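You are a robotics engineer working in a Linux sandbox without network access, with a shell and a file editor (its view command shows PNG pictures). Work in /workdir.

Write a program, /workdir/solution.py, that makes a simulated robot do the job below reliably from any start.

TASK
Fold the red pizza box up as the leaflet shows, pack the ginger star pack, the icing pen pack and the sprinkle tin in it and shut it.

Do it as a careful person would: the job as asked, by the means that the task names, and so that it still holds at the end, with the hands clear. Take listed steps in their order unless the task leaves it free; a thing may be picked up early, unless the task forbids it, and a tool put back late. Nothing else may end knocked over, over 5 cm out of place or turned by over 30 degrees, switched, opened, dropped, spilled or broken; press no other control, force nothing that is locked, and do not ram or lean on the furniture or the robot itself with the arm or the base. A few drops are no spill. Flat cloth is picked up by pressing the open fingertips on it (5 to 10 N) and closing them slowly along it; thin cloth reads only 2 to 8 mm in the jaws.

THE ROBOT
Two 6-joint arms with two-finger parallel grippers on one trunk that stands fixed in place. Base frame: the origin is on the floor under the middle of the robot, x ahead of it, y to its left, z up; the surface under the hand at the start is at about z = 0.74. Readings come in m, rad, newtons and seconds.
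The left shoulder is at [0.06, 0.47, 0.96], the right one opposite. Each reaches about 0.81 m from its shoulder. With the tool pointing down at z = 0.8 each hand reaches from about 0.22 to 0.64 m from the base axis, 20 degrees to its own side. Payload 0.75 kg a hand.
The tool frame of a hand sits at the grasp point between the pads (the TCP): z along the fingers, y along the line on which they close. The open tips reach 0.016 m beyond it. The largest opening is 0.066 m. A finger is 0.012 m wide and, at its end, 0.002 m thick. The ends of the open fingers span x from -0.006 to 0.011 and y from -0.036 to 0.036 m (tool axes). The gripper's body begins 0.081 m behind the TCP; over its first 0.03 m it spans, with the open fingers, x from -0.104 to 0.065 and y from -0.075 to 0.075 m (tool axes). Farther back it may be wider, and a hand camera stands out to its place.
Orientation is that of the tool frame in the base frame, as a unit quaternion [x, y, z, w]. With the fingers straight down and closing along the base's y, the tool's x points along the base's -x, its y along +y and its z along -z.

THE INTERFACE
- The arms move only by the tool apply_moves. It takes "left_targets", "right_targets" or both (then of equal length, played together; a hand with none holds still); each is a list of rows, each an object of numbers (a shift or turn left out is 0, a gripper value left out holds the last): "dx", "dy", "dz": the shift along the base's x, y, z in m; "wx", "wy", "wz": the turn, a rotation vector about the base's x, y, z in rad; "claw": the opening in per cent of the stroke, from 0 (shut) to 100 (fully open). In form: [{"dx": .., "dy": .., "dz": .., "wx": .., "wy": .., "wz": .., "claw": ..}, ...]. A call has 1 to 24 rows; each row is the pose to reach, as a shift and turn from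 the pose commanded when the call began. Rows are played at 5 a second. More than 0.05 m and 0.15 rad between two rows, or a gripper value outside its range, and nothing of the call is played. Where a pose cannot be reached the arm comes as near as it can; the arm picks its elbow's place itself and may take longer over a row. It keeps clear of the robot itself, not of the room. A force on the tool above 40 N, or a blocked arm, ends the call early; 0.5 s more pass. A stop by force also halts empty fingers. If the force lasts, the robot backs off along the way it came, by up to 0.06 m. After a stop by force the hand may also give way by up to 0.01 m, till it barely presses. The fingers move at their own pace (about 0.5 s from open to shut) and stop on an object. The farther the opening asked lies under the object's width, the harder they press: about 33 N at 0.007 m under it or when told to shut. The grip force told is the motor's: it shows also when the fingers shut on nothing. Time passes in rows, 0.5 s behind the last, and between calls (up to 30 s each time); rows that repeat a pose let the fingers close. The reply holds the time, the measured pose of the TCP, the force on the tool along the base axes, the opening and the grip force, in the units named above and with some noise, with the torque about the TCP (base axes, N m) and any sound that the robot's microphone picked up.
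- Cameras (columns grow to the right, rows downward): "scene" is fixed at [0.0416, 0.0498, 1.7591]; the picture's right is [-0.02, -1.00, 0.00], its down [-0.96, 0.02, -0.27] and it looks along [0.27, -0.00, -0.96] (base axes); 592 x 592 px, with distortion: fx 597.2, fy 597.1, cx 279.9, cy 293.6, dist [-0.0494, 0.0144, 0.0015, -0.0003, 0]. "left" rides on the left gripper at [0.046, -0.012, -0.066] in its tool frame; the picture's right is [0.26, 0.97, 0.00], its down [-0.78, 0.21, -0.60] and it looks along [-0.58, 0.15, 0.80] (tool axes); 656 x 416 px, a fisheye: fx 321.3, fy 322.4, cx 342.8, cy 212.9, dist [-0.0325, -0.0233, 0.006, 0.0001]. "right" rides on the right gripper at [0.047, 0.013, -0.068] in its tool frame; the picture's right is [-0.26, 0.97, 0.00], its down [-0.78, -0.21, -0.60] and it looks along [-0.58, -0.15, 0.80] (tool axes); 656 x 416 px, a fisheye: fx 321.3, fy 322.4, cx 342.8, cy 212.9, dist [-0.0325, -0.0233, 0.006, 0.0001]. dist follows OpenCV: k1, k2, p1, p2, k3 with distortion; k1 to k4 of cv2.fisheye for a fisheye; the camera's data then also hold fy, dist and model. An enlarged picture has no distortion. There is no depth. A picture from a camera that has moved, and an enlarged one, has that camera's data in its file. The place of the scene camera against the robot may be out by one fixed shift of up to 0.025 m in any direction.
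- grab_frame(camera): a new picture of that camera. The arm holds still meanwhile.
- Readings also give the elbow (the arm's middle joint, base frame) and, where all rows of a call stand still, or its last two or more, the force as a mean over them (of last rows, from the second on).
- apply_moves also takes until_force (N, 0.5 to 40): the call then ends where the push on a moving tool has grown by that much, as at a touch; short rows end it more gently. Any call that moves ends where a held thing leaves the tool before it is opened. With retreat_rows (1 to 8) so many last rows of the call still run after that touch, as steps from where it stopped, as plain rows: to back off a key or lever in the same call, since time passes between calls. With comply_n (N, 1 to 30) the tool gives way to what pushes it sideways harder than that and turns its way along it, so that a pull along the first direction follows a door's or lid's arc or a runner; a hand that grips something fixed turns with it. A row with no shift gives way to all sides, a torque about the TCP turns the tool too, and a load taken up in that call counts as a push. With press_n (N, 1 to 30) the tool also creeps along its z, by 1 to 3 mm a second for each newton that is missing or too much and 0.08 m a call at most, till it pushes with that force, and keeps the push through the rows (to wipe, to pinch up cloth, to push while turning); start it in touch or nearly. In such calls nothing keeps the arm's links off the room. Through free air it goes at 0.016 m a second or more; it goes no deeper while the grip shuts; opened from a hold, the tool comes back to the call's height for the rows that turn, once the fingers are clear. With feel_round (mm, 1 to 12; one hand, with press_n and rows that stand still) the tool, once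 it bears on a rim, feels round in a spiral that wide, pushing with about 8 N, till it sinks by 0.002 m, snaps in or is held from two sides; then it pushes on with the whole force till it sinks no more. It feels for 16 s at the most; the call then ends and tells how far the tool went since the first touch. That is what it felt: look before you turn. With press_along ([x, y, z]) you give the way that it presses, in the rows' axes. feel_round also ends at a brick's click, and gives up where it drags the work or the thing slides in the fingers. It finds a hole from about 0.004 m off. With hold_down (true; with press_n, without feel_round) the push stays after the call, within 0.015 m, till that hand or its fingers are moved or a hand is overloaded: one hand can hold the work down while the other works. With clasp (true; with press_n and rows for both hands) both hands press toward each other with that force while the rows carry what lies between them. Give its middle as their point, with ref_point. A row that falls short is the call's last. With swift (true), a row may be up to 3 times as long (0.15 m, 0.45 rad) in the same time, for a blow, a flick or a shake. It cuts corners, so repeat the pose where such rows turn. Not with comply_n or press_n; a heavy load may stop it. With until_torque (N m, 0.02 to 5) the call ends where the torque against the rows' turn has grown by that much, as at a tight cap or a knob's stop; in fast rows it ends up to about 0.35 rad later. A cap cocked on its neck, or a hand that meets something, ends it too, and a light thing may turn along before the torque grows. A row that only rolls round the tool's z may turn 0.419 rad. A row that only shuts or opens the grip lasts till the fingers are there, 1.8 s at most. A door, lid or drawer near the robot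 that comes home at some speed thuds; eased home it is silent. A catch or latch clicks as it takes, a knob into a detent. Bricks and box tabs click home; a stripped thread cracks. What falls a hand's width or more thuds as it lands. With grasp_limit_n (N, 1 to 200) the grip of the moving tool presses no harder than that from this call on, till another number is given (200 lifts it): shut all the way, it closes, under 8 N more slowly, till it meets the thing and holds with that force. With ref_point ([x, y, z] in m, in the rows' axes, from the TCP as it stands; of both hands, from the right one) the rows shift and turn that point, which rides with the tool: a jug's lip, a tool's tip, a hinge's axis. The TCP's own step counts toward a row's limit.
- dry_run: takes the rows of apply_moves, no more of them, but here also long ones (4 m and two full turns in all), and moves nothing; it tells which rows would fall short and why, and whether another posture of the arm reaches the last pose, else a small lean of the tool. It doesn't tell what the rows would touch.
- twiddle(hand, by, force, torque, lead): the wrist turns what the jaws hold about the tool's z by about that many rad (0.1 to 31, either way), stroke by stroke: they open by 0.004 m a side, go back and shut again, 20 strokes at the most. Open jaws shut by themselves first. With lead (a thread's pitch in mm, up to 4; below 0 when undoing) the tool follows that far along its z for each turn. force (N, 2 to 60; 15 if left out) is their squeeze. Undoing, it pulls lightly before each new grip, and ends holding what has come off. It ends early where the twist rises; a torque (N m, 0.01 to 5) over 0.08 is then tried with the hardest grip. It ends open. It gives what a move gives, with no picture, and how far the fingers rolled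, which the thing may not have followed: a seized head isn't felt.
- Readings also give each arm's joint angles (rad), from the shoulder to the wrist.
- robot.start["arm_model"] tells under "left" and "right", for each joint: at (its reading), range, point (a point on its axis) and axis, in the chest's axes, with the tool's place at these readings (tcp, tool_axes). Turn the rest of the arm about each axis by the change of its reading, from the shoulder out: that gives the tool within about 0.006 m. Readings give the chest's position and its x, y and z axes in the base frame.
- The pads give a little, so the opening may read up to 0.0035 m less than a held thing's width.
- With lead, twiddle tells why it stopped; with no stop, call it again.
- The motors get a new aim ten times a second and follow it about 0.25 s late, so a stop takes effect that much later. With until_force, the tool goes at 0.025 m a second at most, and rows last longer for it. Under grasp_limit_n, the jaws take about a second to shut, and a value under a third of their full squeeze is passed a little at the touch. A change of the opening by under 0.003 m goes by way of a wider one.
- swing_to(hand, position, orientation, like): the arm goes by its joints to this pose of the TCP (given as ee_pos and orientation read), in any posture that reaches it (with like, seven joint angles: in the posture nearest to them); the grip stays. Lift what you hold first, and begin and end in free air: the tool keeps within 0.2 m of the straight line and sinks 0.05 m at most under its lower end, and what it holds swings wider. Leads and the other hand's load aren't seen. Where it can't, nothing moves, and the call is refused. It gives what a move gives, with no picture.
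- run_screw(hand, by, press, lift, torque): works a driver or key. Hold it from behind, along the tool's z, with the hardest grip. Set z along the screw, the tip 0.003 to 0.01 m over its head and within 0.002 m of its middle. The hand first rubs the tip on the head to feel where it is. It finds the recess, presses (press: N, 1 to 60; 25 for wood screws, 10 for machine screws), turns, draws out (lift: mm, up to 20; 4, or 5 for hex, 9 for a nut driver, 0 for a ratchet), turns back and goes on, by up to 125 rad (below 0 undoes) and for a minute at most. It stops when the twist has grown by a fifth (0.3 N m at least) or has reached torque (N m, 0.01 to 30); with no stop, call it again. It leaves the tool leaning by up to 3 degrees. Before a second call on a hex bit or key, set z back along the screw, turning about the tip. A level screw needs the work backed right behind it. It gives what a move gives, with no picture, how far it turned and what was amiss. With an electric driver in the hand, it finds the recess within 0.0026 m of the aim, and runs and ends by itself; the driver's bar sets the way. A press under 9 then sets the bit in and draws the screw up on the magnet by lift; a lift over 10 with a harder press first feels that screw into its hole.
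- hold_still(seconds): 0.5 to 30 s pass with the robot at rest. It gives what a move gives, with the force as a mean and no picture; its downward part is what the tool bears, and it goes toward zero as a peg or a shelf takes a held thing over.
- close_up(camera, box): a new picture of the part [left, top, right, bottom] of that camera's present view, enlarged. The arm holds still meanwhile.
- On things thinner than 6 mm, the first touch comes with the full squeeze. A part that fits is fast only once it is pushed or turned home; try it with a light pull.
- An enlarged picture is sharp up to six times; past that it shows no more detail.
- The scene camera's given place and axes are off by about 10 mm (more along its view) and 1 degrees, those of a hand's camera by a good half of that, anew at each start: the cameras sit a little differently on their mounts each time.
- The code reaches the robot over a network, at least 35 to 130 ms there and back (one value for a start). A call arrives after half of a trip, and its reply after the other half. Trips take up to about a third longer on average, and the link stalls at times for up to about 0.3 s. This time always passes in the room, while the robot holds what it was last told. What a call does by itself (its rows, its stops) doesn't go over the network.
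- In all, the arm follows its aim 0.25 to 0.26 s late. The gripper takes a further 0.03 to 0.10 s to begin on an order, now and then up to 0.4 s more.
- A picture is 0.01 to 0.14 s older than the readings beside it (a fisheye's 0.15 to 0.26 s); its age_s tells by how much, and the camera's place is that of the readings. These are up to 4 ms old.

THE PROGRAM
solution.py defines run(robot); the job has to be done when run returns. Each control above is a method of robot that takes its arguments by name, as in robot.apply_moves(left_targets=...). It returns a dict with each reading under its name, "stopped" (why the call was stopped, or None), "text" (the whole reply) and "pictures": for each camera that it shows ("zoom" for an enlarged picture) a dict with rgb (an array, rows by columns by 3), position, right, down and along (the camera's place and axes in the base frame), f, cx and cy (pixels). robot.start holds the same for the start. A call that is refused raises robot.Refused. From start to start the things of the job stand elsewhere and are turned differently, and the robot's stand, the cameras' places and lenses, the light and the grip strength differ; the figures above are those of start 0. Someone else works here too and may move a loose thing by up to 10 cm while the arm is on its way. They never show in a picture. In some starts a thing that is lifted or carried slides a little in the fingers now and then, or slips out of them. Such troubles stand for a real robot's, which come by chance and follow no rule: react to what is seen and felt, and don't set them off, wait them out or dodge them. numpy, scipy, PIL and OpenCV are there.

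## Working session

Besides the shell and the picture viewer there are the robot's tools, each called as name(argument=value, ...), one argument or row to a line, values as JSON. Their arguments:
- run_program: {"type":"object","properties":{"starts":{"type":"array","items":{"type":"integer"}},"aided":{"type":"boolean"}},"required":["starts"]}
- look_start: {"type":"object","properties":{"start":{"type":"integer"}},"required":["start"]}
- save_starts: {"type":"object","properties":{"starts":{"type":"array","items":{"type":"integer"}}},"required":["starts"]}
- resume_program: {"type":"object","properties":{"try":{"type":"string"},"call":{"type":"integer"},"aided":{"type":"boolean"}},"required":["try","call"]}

Start 0 reads:
time_s: 0.0
left_ee_pos: [0.4596, 0.3637, 1.0273]
left_orientation: [0.0, 1.0, 0.004, -0.011]
left_ft_force: [0.1, -0.4, 0.8]
left_ft_torque: [-0.02, 0.06, -0.01]
left_grip_width: 0.0658
left_gripper_force: 0.0
left_joint angles: [0.26, 0.201, 0.0, 1.419, 0.0, 1.543, 0.258]
left_elbow: [0.173, 0.437, 1.2433]
right_ee_pos: [0.3503, -0.0236, 0.9871]
right_orientation: [-0.003, 1.0, -0.01, -0.007]
right_ft_force: [-0.2, 0.2, -0.3]
right_ft_torque: [-0.04, -0.02, 0.04]
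right_grip_width: 0.0662
right_gripper_force: 0.1
right_joint angles: [0.993, 0.705, 0.0, 0.742, 0.0, 1.719, 0.986]
right_elbow: [0.1898, -0.2686, 1.1493]
chest position: [-0.0001, -0.0002, 0.9603]
chest axes: [[1.0, 0.0, 0.0], [0.0, 1.0, 0.0], [0.0, 0.0, 1.0]]
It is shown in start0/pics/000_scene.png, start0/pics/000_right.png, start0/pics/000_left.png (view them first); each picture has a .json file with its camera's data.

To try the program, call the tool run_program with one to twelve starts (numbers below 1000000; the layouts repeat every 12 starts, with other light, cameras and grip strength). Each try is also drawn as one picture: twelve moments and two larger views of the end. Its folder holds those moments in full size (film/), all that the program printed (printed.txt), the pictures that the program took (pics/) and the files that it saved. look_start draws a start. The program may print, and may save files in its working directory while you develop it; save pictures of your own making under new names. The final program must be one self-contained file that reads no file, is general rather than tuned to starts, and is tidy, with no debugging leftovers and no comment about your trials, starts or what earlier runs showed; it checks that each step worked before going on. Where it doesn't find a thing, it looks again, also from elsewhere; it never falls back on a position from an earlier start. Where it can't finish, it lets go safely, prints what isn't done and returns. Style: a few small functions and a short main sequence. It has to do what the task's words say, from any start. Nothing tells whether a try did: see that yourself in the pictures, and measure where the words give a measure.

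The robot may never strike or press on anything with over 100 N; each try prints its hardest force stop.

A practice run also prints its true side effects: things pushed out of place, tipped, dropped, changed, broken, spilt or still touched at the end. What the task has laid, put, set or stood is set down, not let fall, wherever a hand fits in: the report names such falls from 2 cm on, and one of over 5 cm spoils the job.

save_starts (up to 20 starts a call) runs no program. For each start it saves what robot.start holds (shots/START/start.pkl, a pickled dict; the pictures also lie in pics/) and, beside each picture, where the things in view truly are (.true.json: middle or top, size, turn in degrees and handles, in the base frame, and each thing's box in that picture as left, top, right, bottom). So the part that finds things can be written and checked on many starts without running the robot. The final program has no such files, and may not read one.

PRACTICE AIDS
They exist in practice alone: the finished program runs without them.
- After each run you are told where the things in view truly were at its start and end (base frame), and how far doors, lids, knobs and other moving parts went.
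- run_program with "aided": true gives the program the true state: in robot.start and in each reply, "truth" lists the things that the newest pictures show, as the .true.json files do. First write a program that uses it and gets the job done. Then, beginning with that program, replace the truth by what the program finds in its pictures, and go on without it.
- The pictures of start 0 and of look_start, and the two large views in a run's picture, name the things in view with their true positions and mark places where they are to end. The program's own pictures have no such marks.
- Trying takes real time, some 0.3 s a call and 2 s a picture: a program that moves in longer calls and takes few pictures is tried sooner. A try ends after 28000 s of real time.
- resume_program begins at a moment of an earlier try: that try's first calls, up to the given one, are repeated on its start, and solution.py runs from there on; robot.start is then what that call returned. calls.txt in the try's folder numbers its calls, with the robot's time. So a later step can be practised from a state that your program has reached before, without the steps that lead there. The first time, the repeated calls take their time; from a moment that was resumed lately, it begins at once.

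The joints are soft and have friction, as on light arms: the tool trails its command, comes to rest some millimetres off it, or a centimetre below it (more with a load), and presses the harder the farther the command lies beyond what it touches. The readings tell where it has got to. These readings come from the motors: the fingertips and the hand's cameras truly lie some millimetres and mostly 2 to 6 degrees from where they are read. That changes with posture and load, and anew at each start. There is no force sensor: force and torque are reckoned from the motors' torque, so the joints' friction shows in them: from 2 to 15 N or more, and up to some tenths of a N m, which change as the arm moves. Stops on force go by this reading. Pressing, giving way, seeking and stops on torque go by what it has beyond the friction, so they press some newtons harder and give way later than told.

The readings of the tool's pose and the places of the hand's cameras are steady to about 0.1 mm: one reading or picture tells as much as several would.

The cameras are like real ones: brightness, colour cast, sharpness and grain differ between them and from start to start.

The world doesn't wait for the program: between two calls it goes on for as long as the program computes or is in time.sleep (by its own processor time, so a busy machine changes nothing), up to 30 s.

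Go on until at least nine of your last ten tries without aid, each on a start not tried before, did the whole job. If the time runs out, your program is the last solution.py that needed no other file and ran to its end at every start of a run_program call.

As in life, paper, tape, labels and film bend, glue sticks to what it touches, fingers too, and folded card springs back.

```bash
cd /workdir; ls -laR . | head -50; cat start0/pics/*.json; nproc; free -g
```

```text
.:
total 16
drwxr-xr-x  4 agent agent 4096 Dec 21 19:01 .
drwxr-xr-x 22 root  root  4096 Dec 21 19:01 ..
drwxr-xr-x  2 agent agent 4096 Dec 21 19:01 pics
drwxr-xr-x  3 agent agent 4096 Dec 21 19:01 start0

./pics:
total 8
drwxr-xr-x 2 agent agent 4096 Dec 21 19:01 .
drwxr-xr-x 4 agent agent 4096 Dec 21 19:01 ..

./start0:
total 12
drwxr-xr-x 3 agent agent 4096 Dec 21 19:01 .
drwxr-xr-x 4 agent agent 4096 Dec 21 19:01 ..
drwxr-xr-x 2 agent agent 4096 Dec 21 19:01 pics

./start0/pics:
total 1116
drwxr-xr-x 2 agent agent   4096 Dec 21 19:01 .
drwxr-xr-x 3 agent agent   4096 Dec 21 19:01 ..
-rw-r--r-- 1 agent agent    270 Jan  1  1970 000_left.json
-rw-r--r-- 1 agent agent 330515 Jan  1  1970 000_left.png
-rw-r--r-- 1 agent agent    275 Jan  1  1970 000_right.json
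-rw-r--r-- 1 agent agent 343405 Jan  1  1970 000_right.png
-rw-r--r-- 1 agent agent    277 Jan  1  1970 000_scene.json
-rw-r--r-- 1 agent agent 444946 Jan  1  1970 000_scene.png
{"position": [0.4144, 0.3508, 1.0945], "right": [-0.2542, 0.9671, 0.0103], "down": [0.7881, 0.201, 0.5818], "along": [0.5606, 0.156, -0.8133], "f": 321.3, "cx": 342.8, "cy": 212.9, "fy": 322.4, "dist": [-0.0325, -0.0233, 0.006, 0.0001], "model": "fisheye", "age_s": 0.2}{"position": [0.3038, -0.0099, 1.0559], "right": [0.2508, 0.9677, -0.025], "down": [0.7846, -0.1881, 0.5908], "along": [0.567, -0.1678, -0.8065], "f": 321.3, "cx": 342.8, "cy": 212.9, "fy": 322.4, "dist": [-0.0325, -0.0233, 0.006, 0.0001], "model": "fisheye", "age_s": 0.175}{"position": [0.0416, 0.0498, 1.7591], "right": [-0.0166, -0.9999, 0.0], "down": [-0.9634, 0.016, -0.2675], "along": [0.2675, -0.0044, -0.9636], "f": 597.2, "cx": 279.9, "cy": 293.6, "fy": 597.1, "dist": [-0.0494, 0.0144, 0.0015, -0.0003, 0], "model": "radial", "age_s": 0.138}2
               total        used        free      shared  buff/cache   available
Mem:               3           0           3           0           0           3
Swap:              0           0           0
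```

View /workdir/start0/pics/000_scene.png

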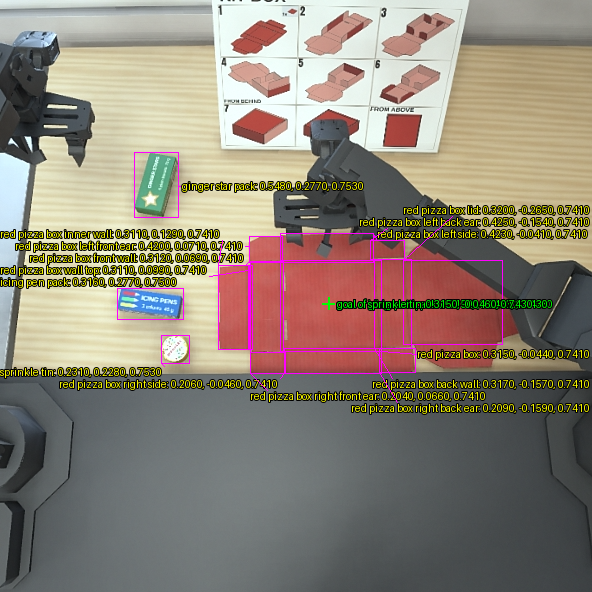

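View /workdir/start0/pics/000_right.png

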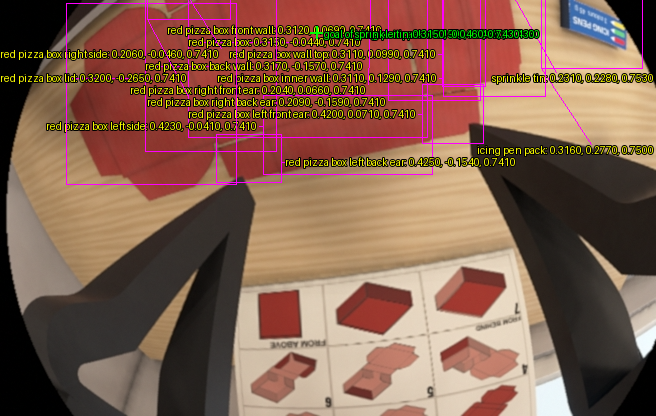

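View /workdir/start0/pics/000_left.png

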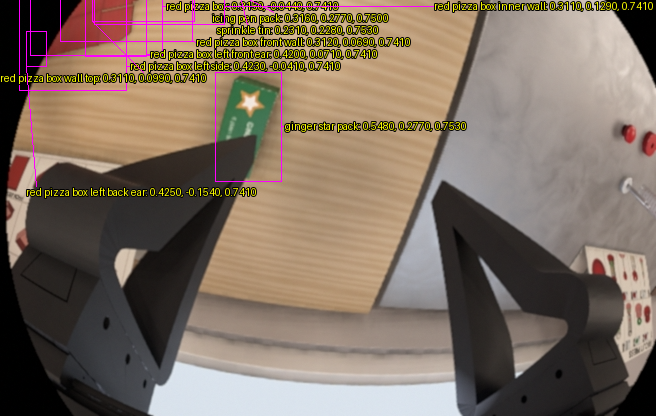

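save_starts(
  starts=[0,1,2,3,4,5,6,7,8,9,10,11],
)

```text
shots/0: start.pkl, pics/000_scene.true.json, pics/000_right.true.json, pics/000_left.true.json
shots/1: start.pkl, pics/000_scene.true.json, pics/000_right.true.json, pics/000_left.true.json
shots/2: start.pkl, pics/000_scene.true.json, pics/000_right.true.json, pics/000_left.true.json
shots/3: start.pkl, pics/000_scene.true.json, pics/000_right.true.json, pics/000_left.true.json
shots/4: start.pkl, pics/000_scene.true.json, pics/000_right.true.json, pics/000_left.true.json
shots/5: start.pkl, pics/000_scene.true.json, pics/000_right.true.json, pics/000_left.true.json
shots/6: start.pkl, pics/000_scene.true.json, pics/000_right.true.json, pics/000_left.true.json
shots/7: start.pkl, pics/000_scene.true.json, pics/000_right.true.json, pics/000_left.true.json
shots/8: start.pkl, pics/000_scene.true.json, pics/000_right.true.json, pics/000_left.true.json
shots/9: start.pkl, pics/000_scene.true.json, pics/000_right.true.json, pics/000_left.true.json
shots/10: start.pkl, pics/000_scene.true.json, pics/000_right.true.json, pics/000_left.true.json
shots/11: start.pkl, pics/000_scene.true.json, pics/000_right.true.json, pics/000_left.true.json
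```

```bash
cd /workdir; cat > solution.py <<'EOF'
import numpy as np
from PIL import Image
def run(robot):
    s=robot.start
    print({k:v for k,v in s.items() if k not in('pictures',)})
    n=8
    r=robot.apply_moves(right_targets=[dict(dy=-0.4*(i+1)/12,dz=0.05*(i+1)/12) for i in range(12)])
    print(r['text']); print(r.keys())
    r=robot.grab_frame(camera='scene')
    r=robot.close_up(camera='scene',box=[210,0,470,160])
    print(r['text'])
    print({k:v for k,v in r['pictures']['zoom'].items() if k!='rgb'})
    for b in ([215,0,305,62],[295,0,385,62],[370,0,460,62],[215,52,305,112],[295,52,385,112],[370,52,460,112],[215,98,305,158],[295,98,385,158],[365,98,455,158]):
        r=robot.close_up(camera='scene',box=b)
    r=robot.close_up(camera='scene',box=[200,210,540,390])
    r=robot.close_up(camera='scene',box=[205,220,345,380])
    r=robot.close_up(camera='scene',box=[360,220,530,380])
EOF
```

```text
(no output)
```

run_program(
  starts=[0],
  aided=true,
)

```text
start 0: the program ran to its end; ended at 5 s after 15 calls; force stops 0; side effects: none; picture: runs/002_start0/film.png
truly, at the start (base frame, m): red pizza box middle [0.315, -0.044, 0.741], turned -179.0 degrees; ginger star pack middle [0.548, 0.277, 0.753], turned -11.0 degrees; red pizza box inside top [0.315, -0.046, 0.743], turned -179.0 degrees; icing pen pack middle [0.316, 0.277, 0.75], turned -98.0 degrees; sprinkle tin middle [0.231, 0.228, 0.753], turned -39.0 degrees; red pizza box left side middle [0.423, -0.041, 0.741], turned to -0.0 degrees (shut 90.0, open 0.0); red pizza box front wall middle [0.312, 0.069, 0.741], turned to -0.0 degrees (shut 90.0, open 0.0); red pizza box left front ear middle [0.42, 0.071, 0.741], turned to -0.0 degrees (shut 90.0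, open 0.0); red pizza box wall top middle [0.311, 0.099, 0.741], turned to -0.0 degrees (shut 90.0, open 0.0); red pizza box back wall middle [0.317, -0.157, 0.741], turned to -0.0 degrees (shut 90.0, open 0.0); red pizza box right side middle [0.206, -0.046, 0.741], turned to -0.0 degrees (shut 90.0, open 0.0); red pizza box left back ear middle [0.425, -0.154, 0.741], turned to 0.0 degrees (shut 90.0, open 0.0); red pizza box inner wall middle [0.311, 0.129, 0.741], turned to -0.0 degrees (shut 90.0, open 0.0); red pizza box right front ear middle [0.204, 0.066, 0.741], turned to -0.0 degrees (shut 90.0, open 0.0); red pizza box right back ear middle [0.209, -0.159, 0.741], turned to 0.0 degrees (shut 90.0, open 0.0); red pizza box lid middle [0.32, -0.265, 0.741], turned to 0.0 degrees (shut 90.0, open 0.0)
truly, at the end (base frame, m): red pizza box middle [0.315, -0.044, 0.741], turned -179.0 degrees; ginger star pack middle [0.548, 0.277, 0.753], turned -11.0 degrees; red pizza box inside top [0.315, -0.046, 0.743], turned -179.0 degrees; icing pen pack middle [0.316, 0.277, 0.75], turned -98.0 degrees; sprinkle tin middle [0.231, 0.228, 0.753], turned -39.0 degrees; red pizza box lid flap middle [0.322, -0.368, 0.741], turned to 0.0 degrees (shut 90.0, open 0.0); red pizza box lid middle [0.32, -0.265, 0.741], turned to 0.0 degrees (shut 90.0, open 0.0); red pizza box left lid wing middle [0.417, -0.266, 0.741], turned to 0.0 degrees (shut 90.0, open 0.0); red pizza box right lid wing middle [0.222, -0.271, 0.741], turned to 0.0 degrees (shut 90.0, open 0.0); red pizza box inner wall middle [0.311, 0.129, 0.741], turned to -0.0 degrees (shut 90.0, open 0.0); red pizza box back wall middle [0.317, -0.157, 0.741], turned to -0.0 degrees (shut 90.0, open 0.0);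 red pizza box left back ear middle [0.425, -0.154, 0.741], turned to 0.0 degrees (shut 90.0, open 0.0); red pizza box left front ear middle [0.42, 0.071, 0.741], turned to -0.0 degrees (shut 90.0, open 0.0); red pizza box wall top middle [0.311, 0.099, 0.741], turned to -0.0 degrees (shut 90.0, open 0.0); red pizza box right back ear middle [0.209, -0.159, 0.741], turned to 0.0 degrees (shut 90.0, open 0.0); red pizza box front wall middle [0.312, 0.069, 0.741], turned to -0.0 degrees (shut 90.0, open 0.0)
truly, parts that move: red pizza box left side turns from 90 (shut) to 0 (open) degrees: -0 at the start, -0 to -0 on the way, -0 at the end; red pizza box front wall turns from 90 (shut) to 0 (open) degrees: -0 at the start, -0 to -0 on the way, -0 at the end; red pizza box left front ear turns from 90 (shut) to 0 (open) degrees: -0 at the start, -0 to -0 on the way, -0 at the end; red pizza box wall top turns from 90 (shut) to 0 (open) degrees: -0 at the start, -0 to -0 on the way, -0 at the end; red pizza box back wall turns from 90 (shut) to 0 (open) degrees: -0 at the start, -0 to -0 on the way, -0 at the end; red pizza box right side turns from 90 (shut) to 0 (open) degrees: -0 at the start, -0 to -0 on the way, -0 at the end; red pizza box left back ear turns from 90 (shut) to 0 (open) degrees: 0 at the start, 0 to 0 on the way, 0 at the end; red pizza box inner wall turns from 90 (shut) to 0 (open) degrees: -0 at the start, -0 to -0 on the way, -0 at the end
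 0.9998]], 'slides': [False, False, False, False, False, False, False], 'tcp': [0.4597, 0.3637, 0.0674], 'tool_axes': [[-0.9998, 0.0004, 0.0206], [0.0006, 1.0, 0.0064], [-0.0206, 0.0064, -0.9998]]}, 'right': {'at': [0.99379, 0.70581, 0.0, 0.74142, 0.00087, 1.71967, 0.98681], 'range': [[-3.05433, 3.05433], [-1.81514, 1.22173], [0.0, 0.0], [0.03491, 3.10669], [-3.05433, 3.05433], [-1.8326, 2.19911], [-3.05433, 3.05433]], 'point': [[0.06, -0.47, -0.0481], [0.06, -0.47, 0.0], [0.06, -0.47, 0.0], [0.1909, -0.2689, 0.1897], [0.2991, -0.1026, 0.2143], [0.3533, -0.0194, 0.2267], [0.3517, -0.0216, 0.122]], 'axis': [[0.0, 0.0, 1.0], [-0.8381, 0.5455, 0.0], [0.0, 0.0, 0.0], [-0.8381, 0.5455, 0.0], [0.5413, 0.8317, 0.1232], [-0.8382, 0.5454, 0.0008], [-0.0145, -0.0208, -0.9997]], 'slides': [False, False, False, False, False, False, False], 'tcp': [0.3504, -0.0236, 0.027], 'tool_axes': [[-0.9999, -0.0062, 0.0138], [-0.0065, 0.9998, -0.0207], [-0.0137, -0.0208, -0.9997]]}}}
time_s: 3.0
left_ee_pos: [0.4603, 0.3637, 1.0272]
left_orientation: [0.0, 1.0, 0.003, -0.009]
left_ft_force: [0.5, -1.1, -0.3]
left_ft_torque: [-0.07, -0.06, 0.0]
left_grip_width: 0.0658
left_gripper_force: 0.0
left_joint angles: [0.26, 0.201, 0.0, 1.419, -0.002, 1.539, 0.258]
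left_elbow: [0.173, 0.437, 1.2433]
right_ee_pos: [0.352, -0.4195, 1.0433]
right_orientation: [-0.002, 1.0, 0.002, -0.006]
right_ft_force: [4.5, 1.0, 2.0]
right_ft_torque: [0.09, -0.04, -0.03]
right_grip_width: 0.0662
right_gripper_force: 0.1
right_joint angles: [0.168, -0.197, 0.0, 1.843, 0.005, 1.508, 0.164]
right_elbow: [0.056, -0.4683, 1.2671]
right joints allow a turn about the tool's z of: [2.793, -3.142]
chest position: [-0.0001, -0.0002, 0.9603]
chest axes: [[1.0, 0.0, 0.0], [0.0, 1.0, 0.0], [0.0, 0.0, 1.0]]
dict_keys(['stopped', 'text', 'time_s', 'left_ee_pos', 'left_orientation', 'left_ft_force', 'left_ft_torque', 'left_grip_width', 'left_gripper_force', 'left_joint angles', 'left_elbow', 'right_ee_pos', 'right_orientation', 'right_ft_force', 'right_ft_torque', 'right_grip_width', 'right_gripper_force', 'right_joint angles', 'right_elbow', "right joints allow a turn about the tool's z of", 'chest position', 'chest axes', 'truth', 'pictures'])
2.24 times; it has an f, cx and cy of its own
{'position': array([0.0416, 0.0498, 1.7591]), 'right': array([-0.0166, -0.9999,  0.    ]), 'down': array([-0.9634,  0.016 , -0.2675]), 'along': array([ 0.2675, -0.0044, -0.9636]), 'f': 1337.1, 'cx': 158.5, 'cy': 718.7, 'age_s': 0.132}
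```

```bash
cd /workdir; ls runs/002_start0 runs/002_start0/*; cat runs/002_start0/calls.txt; cat shots/0/pics/000_scene.true.json; head -c 5000 runs/002_start0/printed.txt | tail -c 1500
```

```text
runs/002_start0/calls.txt
runs/002_start0/film.png
runs/002_start0/printed.txt
runs/002_start0/solution.py

runs/002_start0:
calls.txt
film
film.png
pics
printed.txt
solution.py

runs/002_start0/film:
00_0s.png
01_0s.png
02_0s.png
03_3s.png
04_3s.png
05_3s.png
06_3s.png
07_3s.png
08_3s.png
09_5s.png
10_5s.png
11_5s.png

runs/002_start0/pics:
000_left.json
000_left.png
000_right.json
000_right.png
000_scene.json
000_scene.png
002_scene.json
002_scene.png
003_zoom.json
003_zoom.png
004_zoom.json
004_zoom.png
005_zoom.json
005_zoom.png
006_zoom.json
006_zoom.png
007_zoom.json
007_zoom.png
008_zoom.json
008_zoom.png
009_zoom.json
009_zoom.png
010_zoom.json
010_zoom.png
011_zoom.json
011_zoom.png
012_zoom.json
012_zoom.png
013_zoom.json
013_zoom.png
014_zoom.json
014_zoom.png
015_zoom.json
015_zoom.png
1 3.0 s apply_moves
2 3.1 s grab_frame
3 3.2 s close_up
4 3.4 s close_up
5 3.5 s close_up
6 3.6 s close_up
7 3.8 s close_up
8 3.9 s close_up
9 4.0 s close_up
10 4.2 s close_up
11 4.3 s close_up
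12 4.4 s close_up
13 4.5 s close_up
14 4.7 s close_up
15 4.8 s close_up
{"time_s": 0.0, "things": [{"name": "red pizza box", "centre": [0.315, -0.044, 0.741], "size": [0.163, 0.173, 0.003], "yaw": -179.0, "tilt": 0, "foot_top_z": [0.74, 0.743], "box": [280, 260, 381, 351]}, {"name": "ginger star pack", "centre": [0.548, 0.277, 0.753], "size": [0.115, 0.052, 0.026], "yaw": -11.0, "tilt": 0, "foot_top_z": [0.74, 0.766], "box": [134, 152, 178, 217]}, {"name": "red pizza box inside", "top": [0.315, -0.046, 0.743], "size": [0.136, 0.136], "yaw": -179.0}, {"name": "icing pen pack", "centre": [0.316, 0.277, 0.75], "size": [0.11, 0.038, 0.02], "yaw": -98.0, "tilt": 0, "foot_top_z": [0.74, 0.76], "box": [117, 288, 183, 319]}, {"name": "sprinkle tin", "centre": [0.231, 0.228, 0.753], "size": [0.046, 0.046, 0.026], "yaw": -39.0, "tilt": 0, "foot_top_z": [0.74, 0.766], "box": [161, 335, 189, 363]}, {"name": "red pizza box left side", "centre": [0.423, -0.041, 0.741], "moves": "turns", "axis": [0.02, -1.0, 0.0], "pivot": [0.396, -0.042, 0.741], "now": -0.0, "shut_open": [90.0, 0.0], "box": [280, 233, 373, 262]}, {"name": "red pizza box front wall", "centre": [0.312, 0.069, 0.741], "moves": "turns", "axis": [1.0, 0.02, 0.0], "pivot": [0.313, 0.043, 0.741], "now": -0.0, "shut_open": [90.0, 0.0], "box": [250, 261, 283, 352]}, {"name": "red pizza box left front ear", "centre": [0.42, 0.071, 0.741], "handles": [[0.409, 0.094, 0.741]], "moves": "turns", "axis": [1.0, 0.02, 0.0], "pivot": [0.421, 0.042, 0.741], "now": -0.0, "shut_open": [90.0, 0.0], "box": [249, 236, 282, 262]}, {"name": "red pizza box wall top", "centre": [0.311, 0.099, 0.741], "moves": "turns", "axis": [1.0, 0.02, 0.0], "pivot": [0.311, 0.096, 0.741], "now": -0.0, "shut_open": [90.0, 0.0], "box": [248, 265, 252, 349]}, {"name":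 "red pizza box back wall", "centre": [0.317, -0.157, 0.741], "moves": "turns", "axis": [-1.0, -0.02, 0.0], "pivot": [0.316, -0.13, 0.741], "now": -0.0, "shut_open": [90.0, 0.0], "box": [374, 259, 411, 348]}, {"name": "red pizza box right side", "centre": [0.206, -0.046, 0.741], "moves": "turns", "axis": [-0.02, 1.0, 0.0], "pivot": [0.233, -0.046, 0.741], "now": -0.0, "shut_open": [90.0, 0.0], "box": [284, 348, 381, 373]}, {"name": "red pizza box left back ear", "centre": [0.425, -0.154, 0.741], "handles": [[0.415, -0.177, 0.741]], "moves": "turns", "axis": [-1.0, -0.02, 0.0], "pivot": [0.425, -0.125, 0.741], "now": 0.0, "shut_open": [90.0, 0.0], "box": [370, 240, 404, 259]}, {"name": "red pizza box inner wall", "centre": [0.311, 0.129, 0.741], "handles": [[0.31, 0.147, 0.741]], "moves": "turns", "axis": [1.0, 0.02, 0.0], "pivot": [0.311, 0.103, 0.741], "now": -0.0, "shut_open": [90.0, 0.0], "box": [218, 265, 249, 349]}, {"name": "red pizza box right front ear", "centre": [0.204, 0.066, 0.741], "handles": [[0.208, 0.089, 0.741]], "moves": "turns", "axis": [1.0, 0.02, 0.0], "pivot": [0.204, 0.037, 0.741], "now": -0.0, "shut_open": [90.0, 0.0], "box": [250, 352, 285, 373]}, {"name": "red pizza box right back ear", "centre": [0.209, -0.159, 0.741], "handles": [[0.214, -0.181, 0.741]], "moves": "turns", "axis": [-1.0, -0.02, 0.0], "pivot": [0.208, -0.129, 0.741], "now": 0.0, "shut_open": [90.0, 0.0], "box": [379, 348, 415, 372]}, {"name": "red pizza box lid", "centre": [0.32, -0.265, 0.741], "moves": "turns", "axis": [-1.0, -0.02, 0.0], "pivot": [0.318, -0.183, 0.741], "now": 0.0, "shut_open": [90.0, 0.0], "box": [403, 260, 502, 344]}]}ndles': [[0.415, -0.177, 0.741]], 'moves': 'turns', 'axis': [-1.0, -0.02, 0.0], 'pivot': [0.425, -0.125, 0.741], 'now': 0.0, 'shut_open': [90.0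, 0.0]}, {'name': 'red pizza box inner wall', 'centre': [0.311, 0.129, 0.741], 'handles': [[0.31, 0.147, 0.741]], 'moves': 'turns', 'axis': [1.0, 0.02, 0.0], 'pivot': [0.311, 0.103, 0.741], 'now': -0.0, 'shut_open': [90.0, 0.0]}, {'name': 'red pizza box right front ear', 'centre': [0.204, 0.066, 0.741], 'handles': [[0.208, 0.089, 0.741]], 'moves': 'turns', 'axis': [1.0, 0.02, 0.0], 'pivot': [0.204, 0.037, 0.741], 'now': -0.0, 'shut_open': [90.0, 0.0]}, {'name': 'red pizza box right back ear', 'centre': [0.209, -0.159, 0.741], 'handles': [[0.214, -0.181, 0.741]], 'moves': 'turns', 'axis': [-1.0, -0.02, 0.0], 'pivot': [0.208, -0.129, 0.741], 'now': 0.0, 'shut_open': [90.0, 0.0]}, {'name': 'red pizza box lid', 'centre': [0.32, -0.265, 0.741], 'moves': 'turns', 'axis': [-1.0, -0.02, 0.0], 'pivot': [0.318, -0.183, 0.741], 'now': 0.0, 'shut_open': [90.0, 0.0]}], 'arm_model': {'left': {'at': [0.2604, 0.20141, 0.0, 1.41913, -0.0007, 1.54339, 0.25918], 'range': [[-3.05433, 3.05433], [-1.81514, 1.22173], [0.0, 0.0], [0.03491, 3.10669], [-3.05433, 3.05433], [-1.8326, 2.19911], [-3.05433, 3.05433]], 'point': [[0.06, 0.47, -0.048], [0.06, 0.47, 0.0], [0.06, 0.47, 0.0], [0.1744, 0.4395, 0.282], [0.3674, 0.3881, 0.2721], [0.4639, 0.3624, 0.2671], [0.4616, 0.3631, 0.1624]], 'axis': [[0.0, 0.0, -1.0], [0.2574, 0.9663, 0.0], [0.0, 0.0, 0.0], [0.2574, 0.
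```

```bash
cd /workdir; mkdir -p tmp; cat > mont.py <<'EOF'
import sys
from PIL import Image
def mont(files,out,cols=3,w=None):
    ims=[Image.open(f).convert('RGB') for f in files]
    if w: ims=[i.resize((w,int(i.height*w/i.width)),Image.LANCZOS) for i in ims]
    W=max(i.width for i in ims);H=max(i.height for i in ims)
    rows=(len(ims)+cols-1)//cols
    M=Image.new('RGB',(W*cols,H*rows))
    for k,i in enumerate(ims): M.paste(i,((k%cols)*W,(k//cols)*H))
    M.save(out)
if __name__=='__main__':
    mont(sys.argv[4:],sys.argv[1],int(sys.argv[2]),int(sys.argv[3]) or None)
EOF
python3 mont.py tmp/leaf.png 3 0 runs/002_start0/pics/0{04,05,06,07,08,09,10,11,12}_zoom.png; python3 mont.py tmp/blank.png 2 0 runs/002_start0/pics/0{03,13,14,15}_zoom.png;  python3 mont.py tmp/starts.png 4 480 shots/{0,1,2,3,4,5,6,7,8,9,10,11}/pics/000_scene.png
```

```text
(no output)
```

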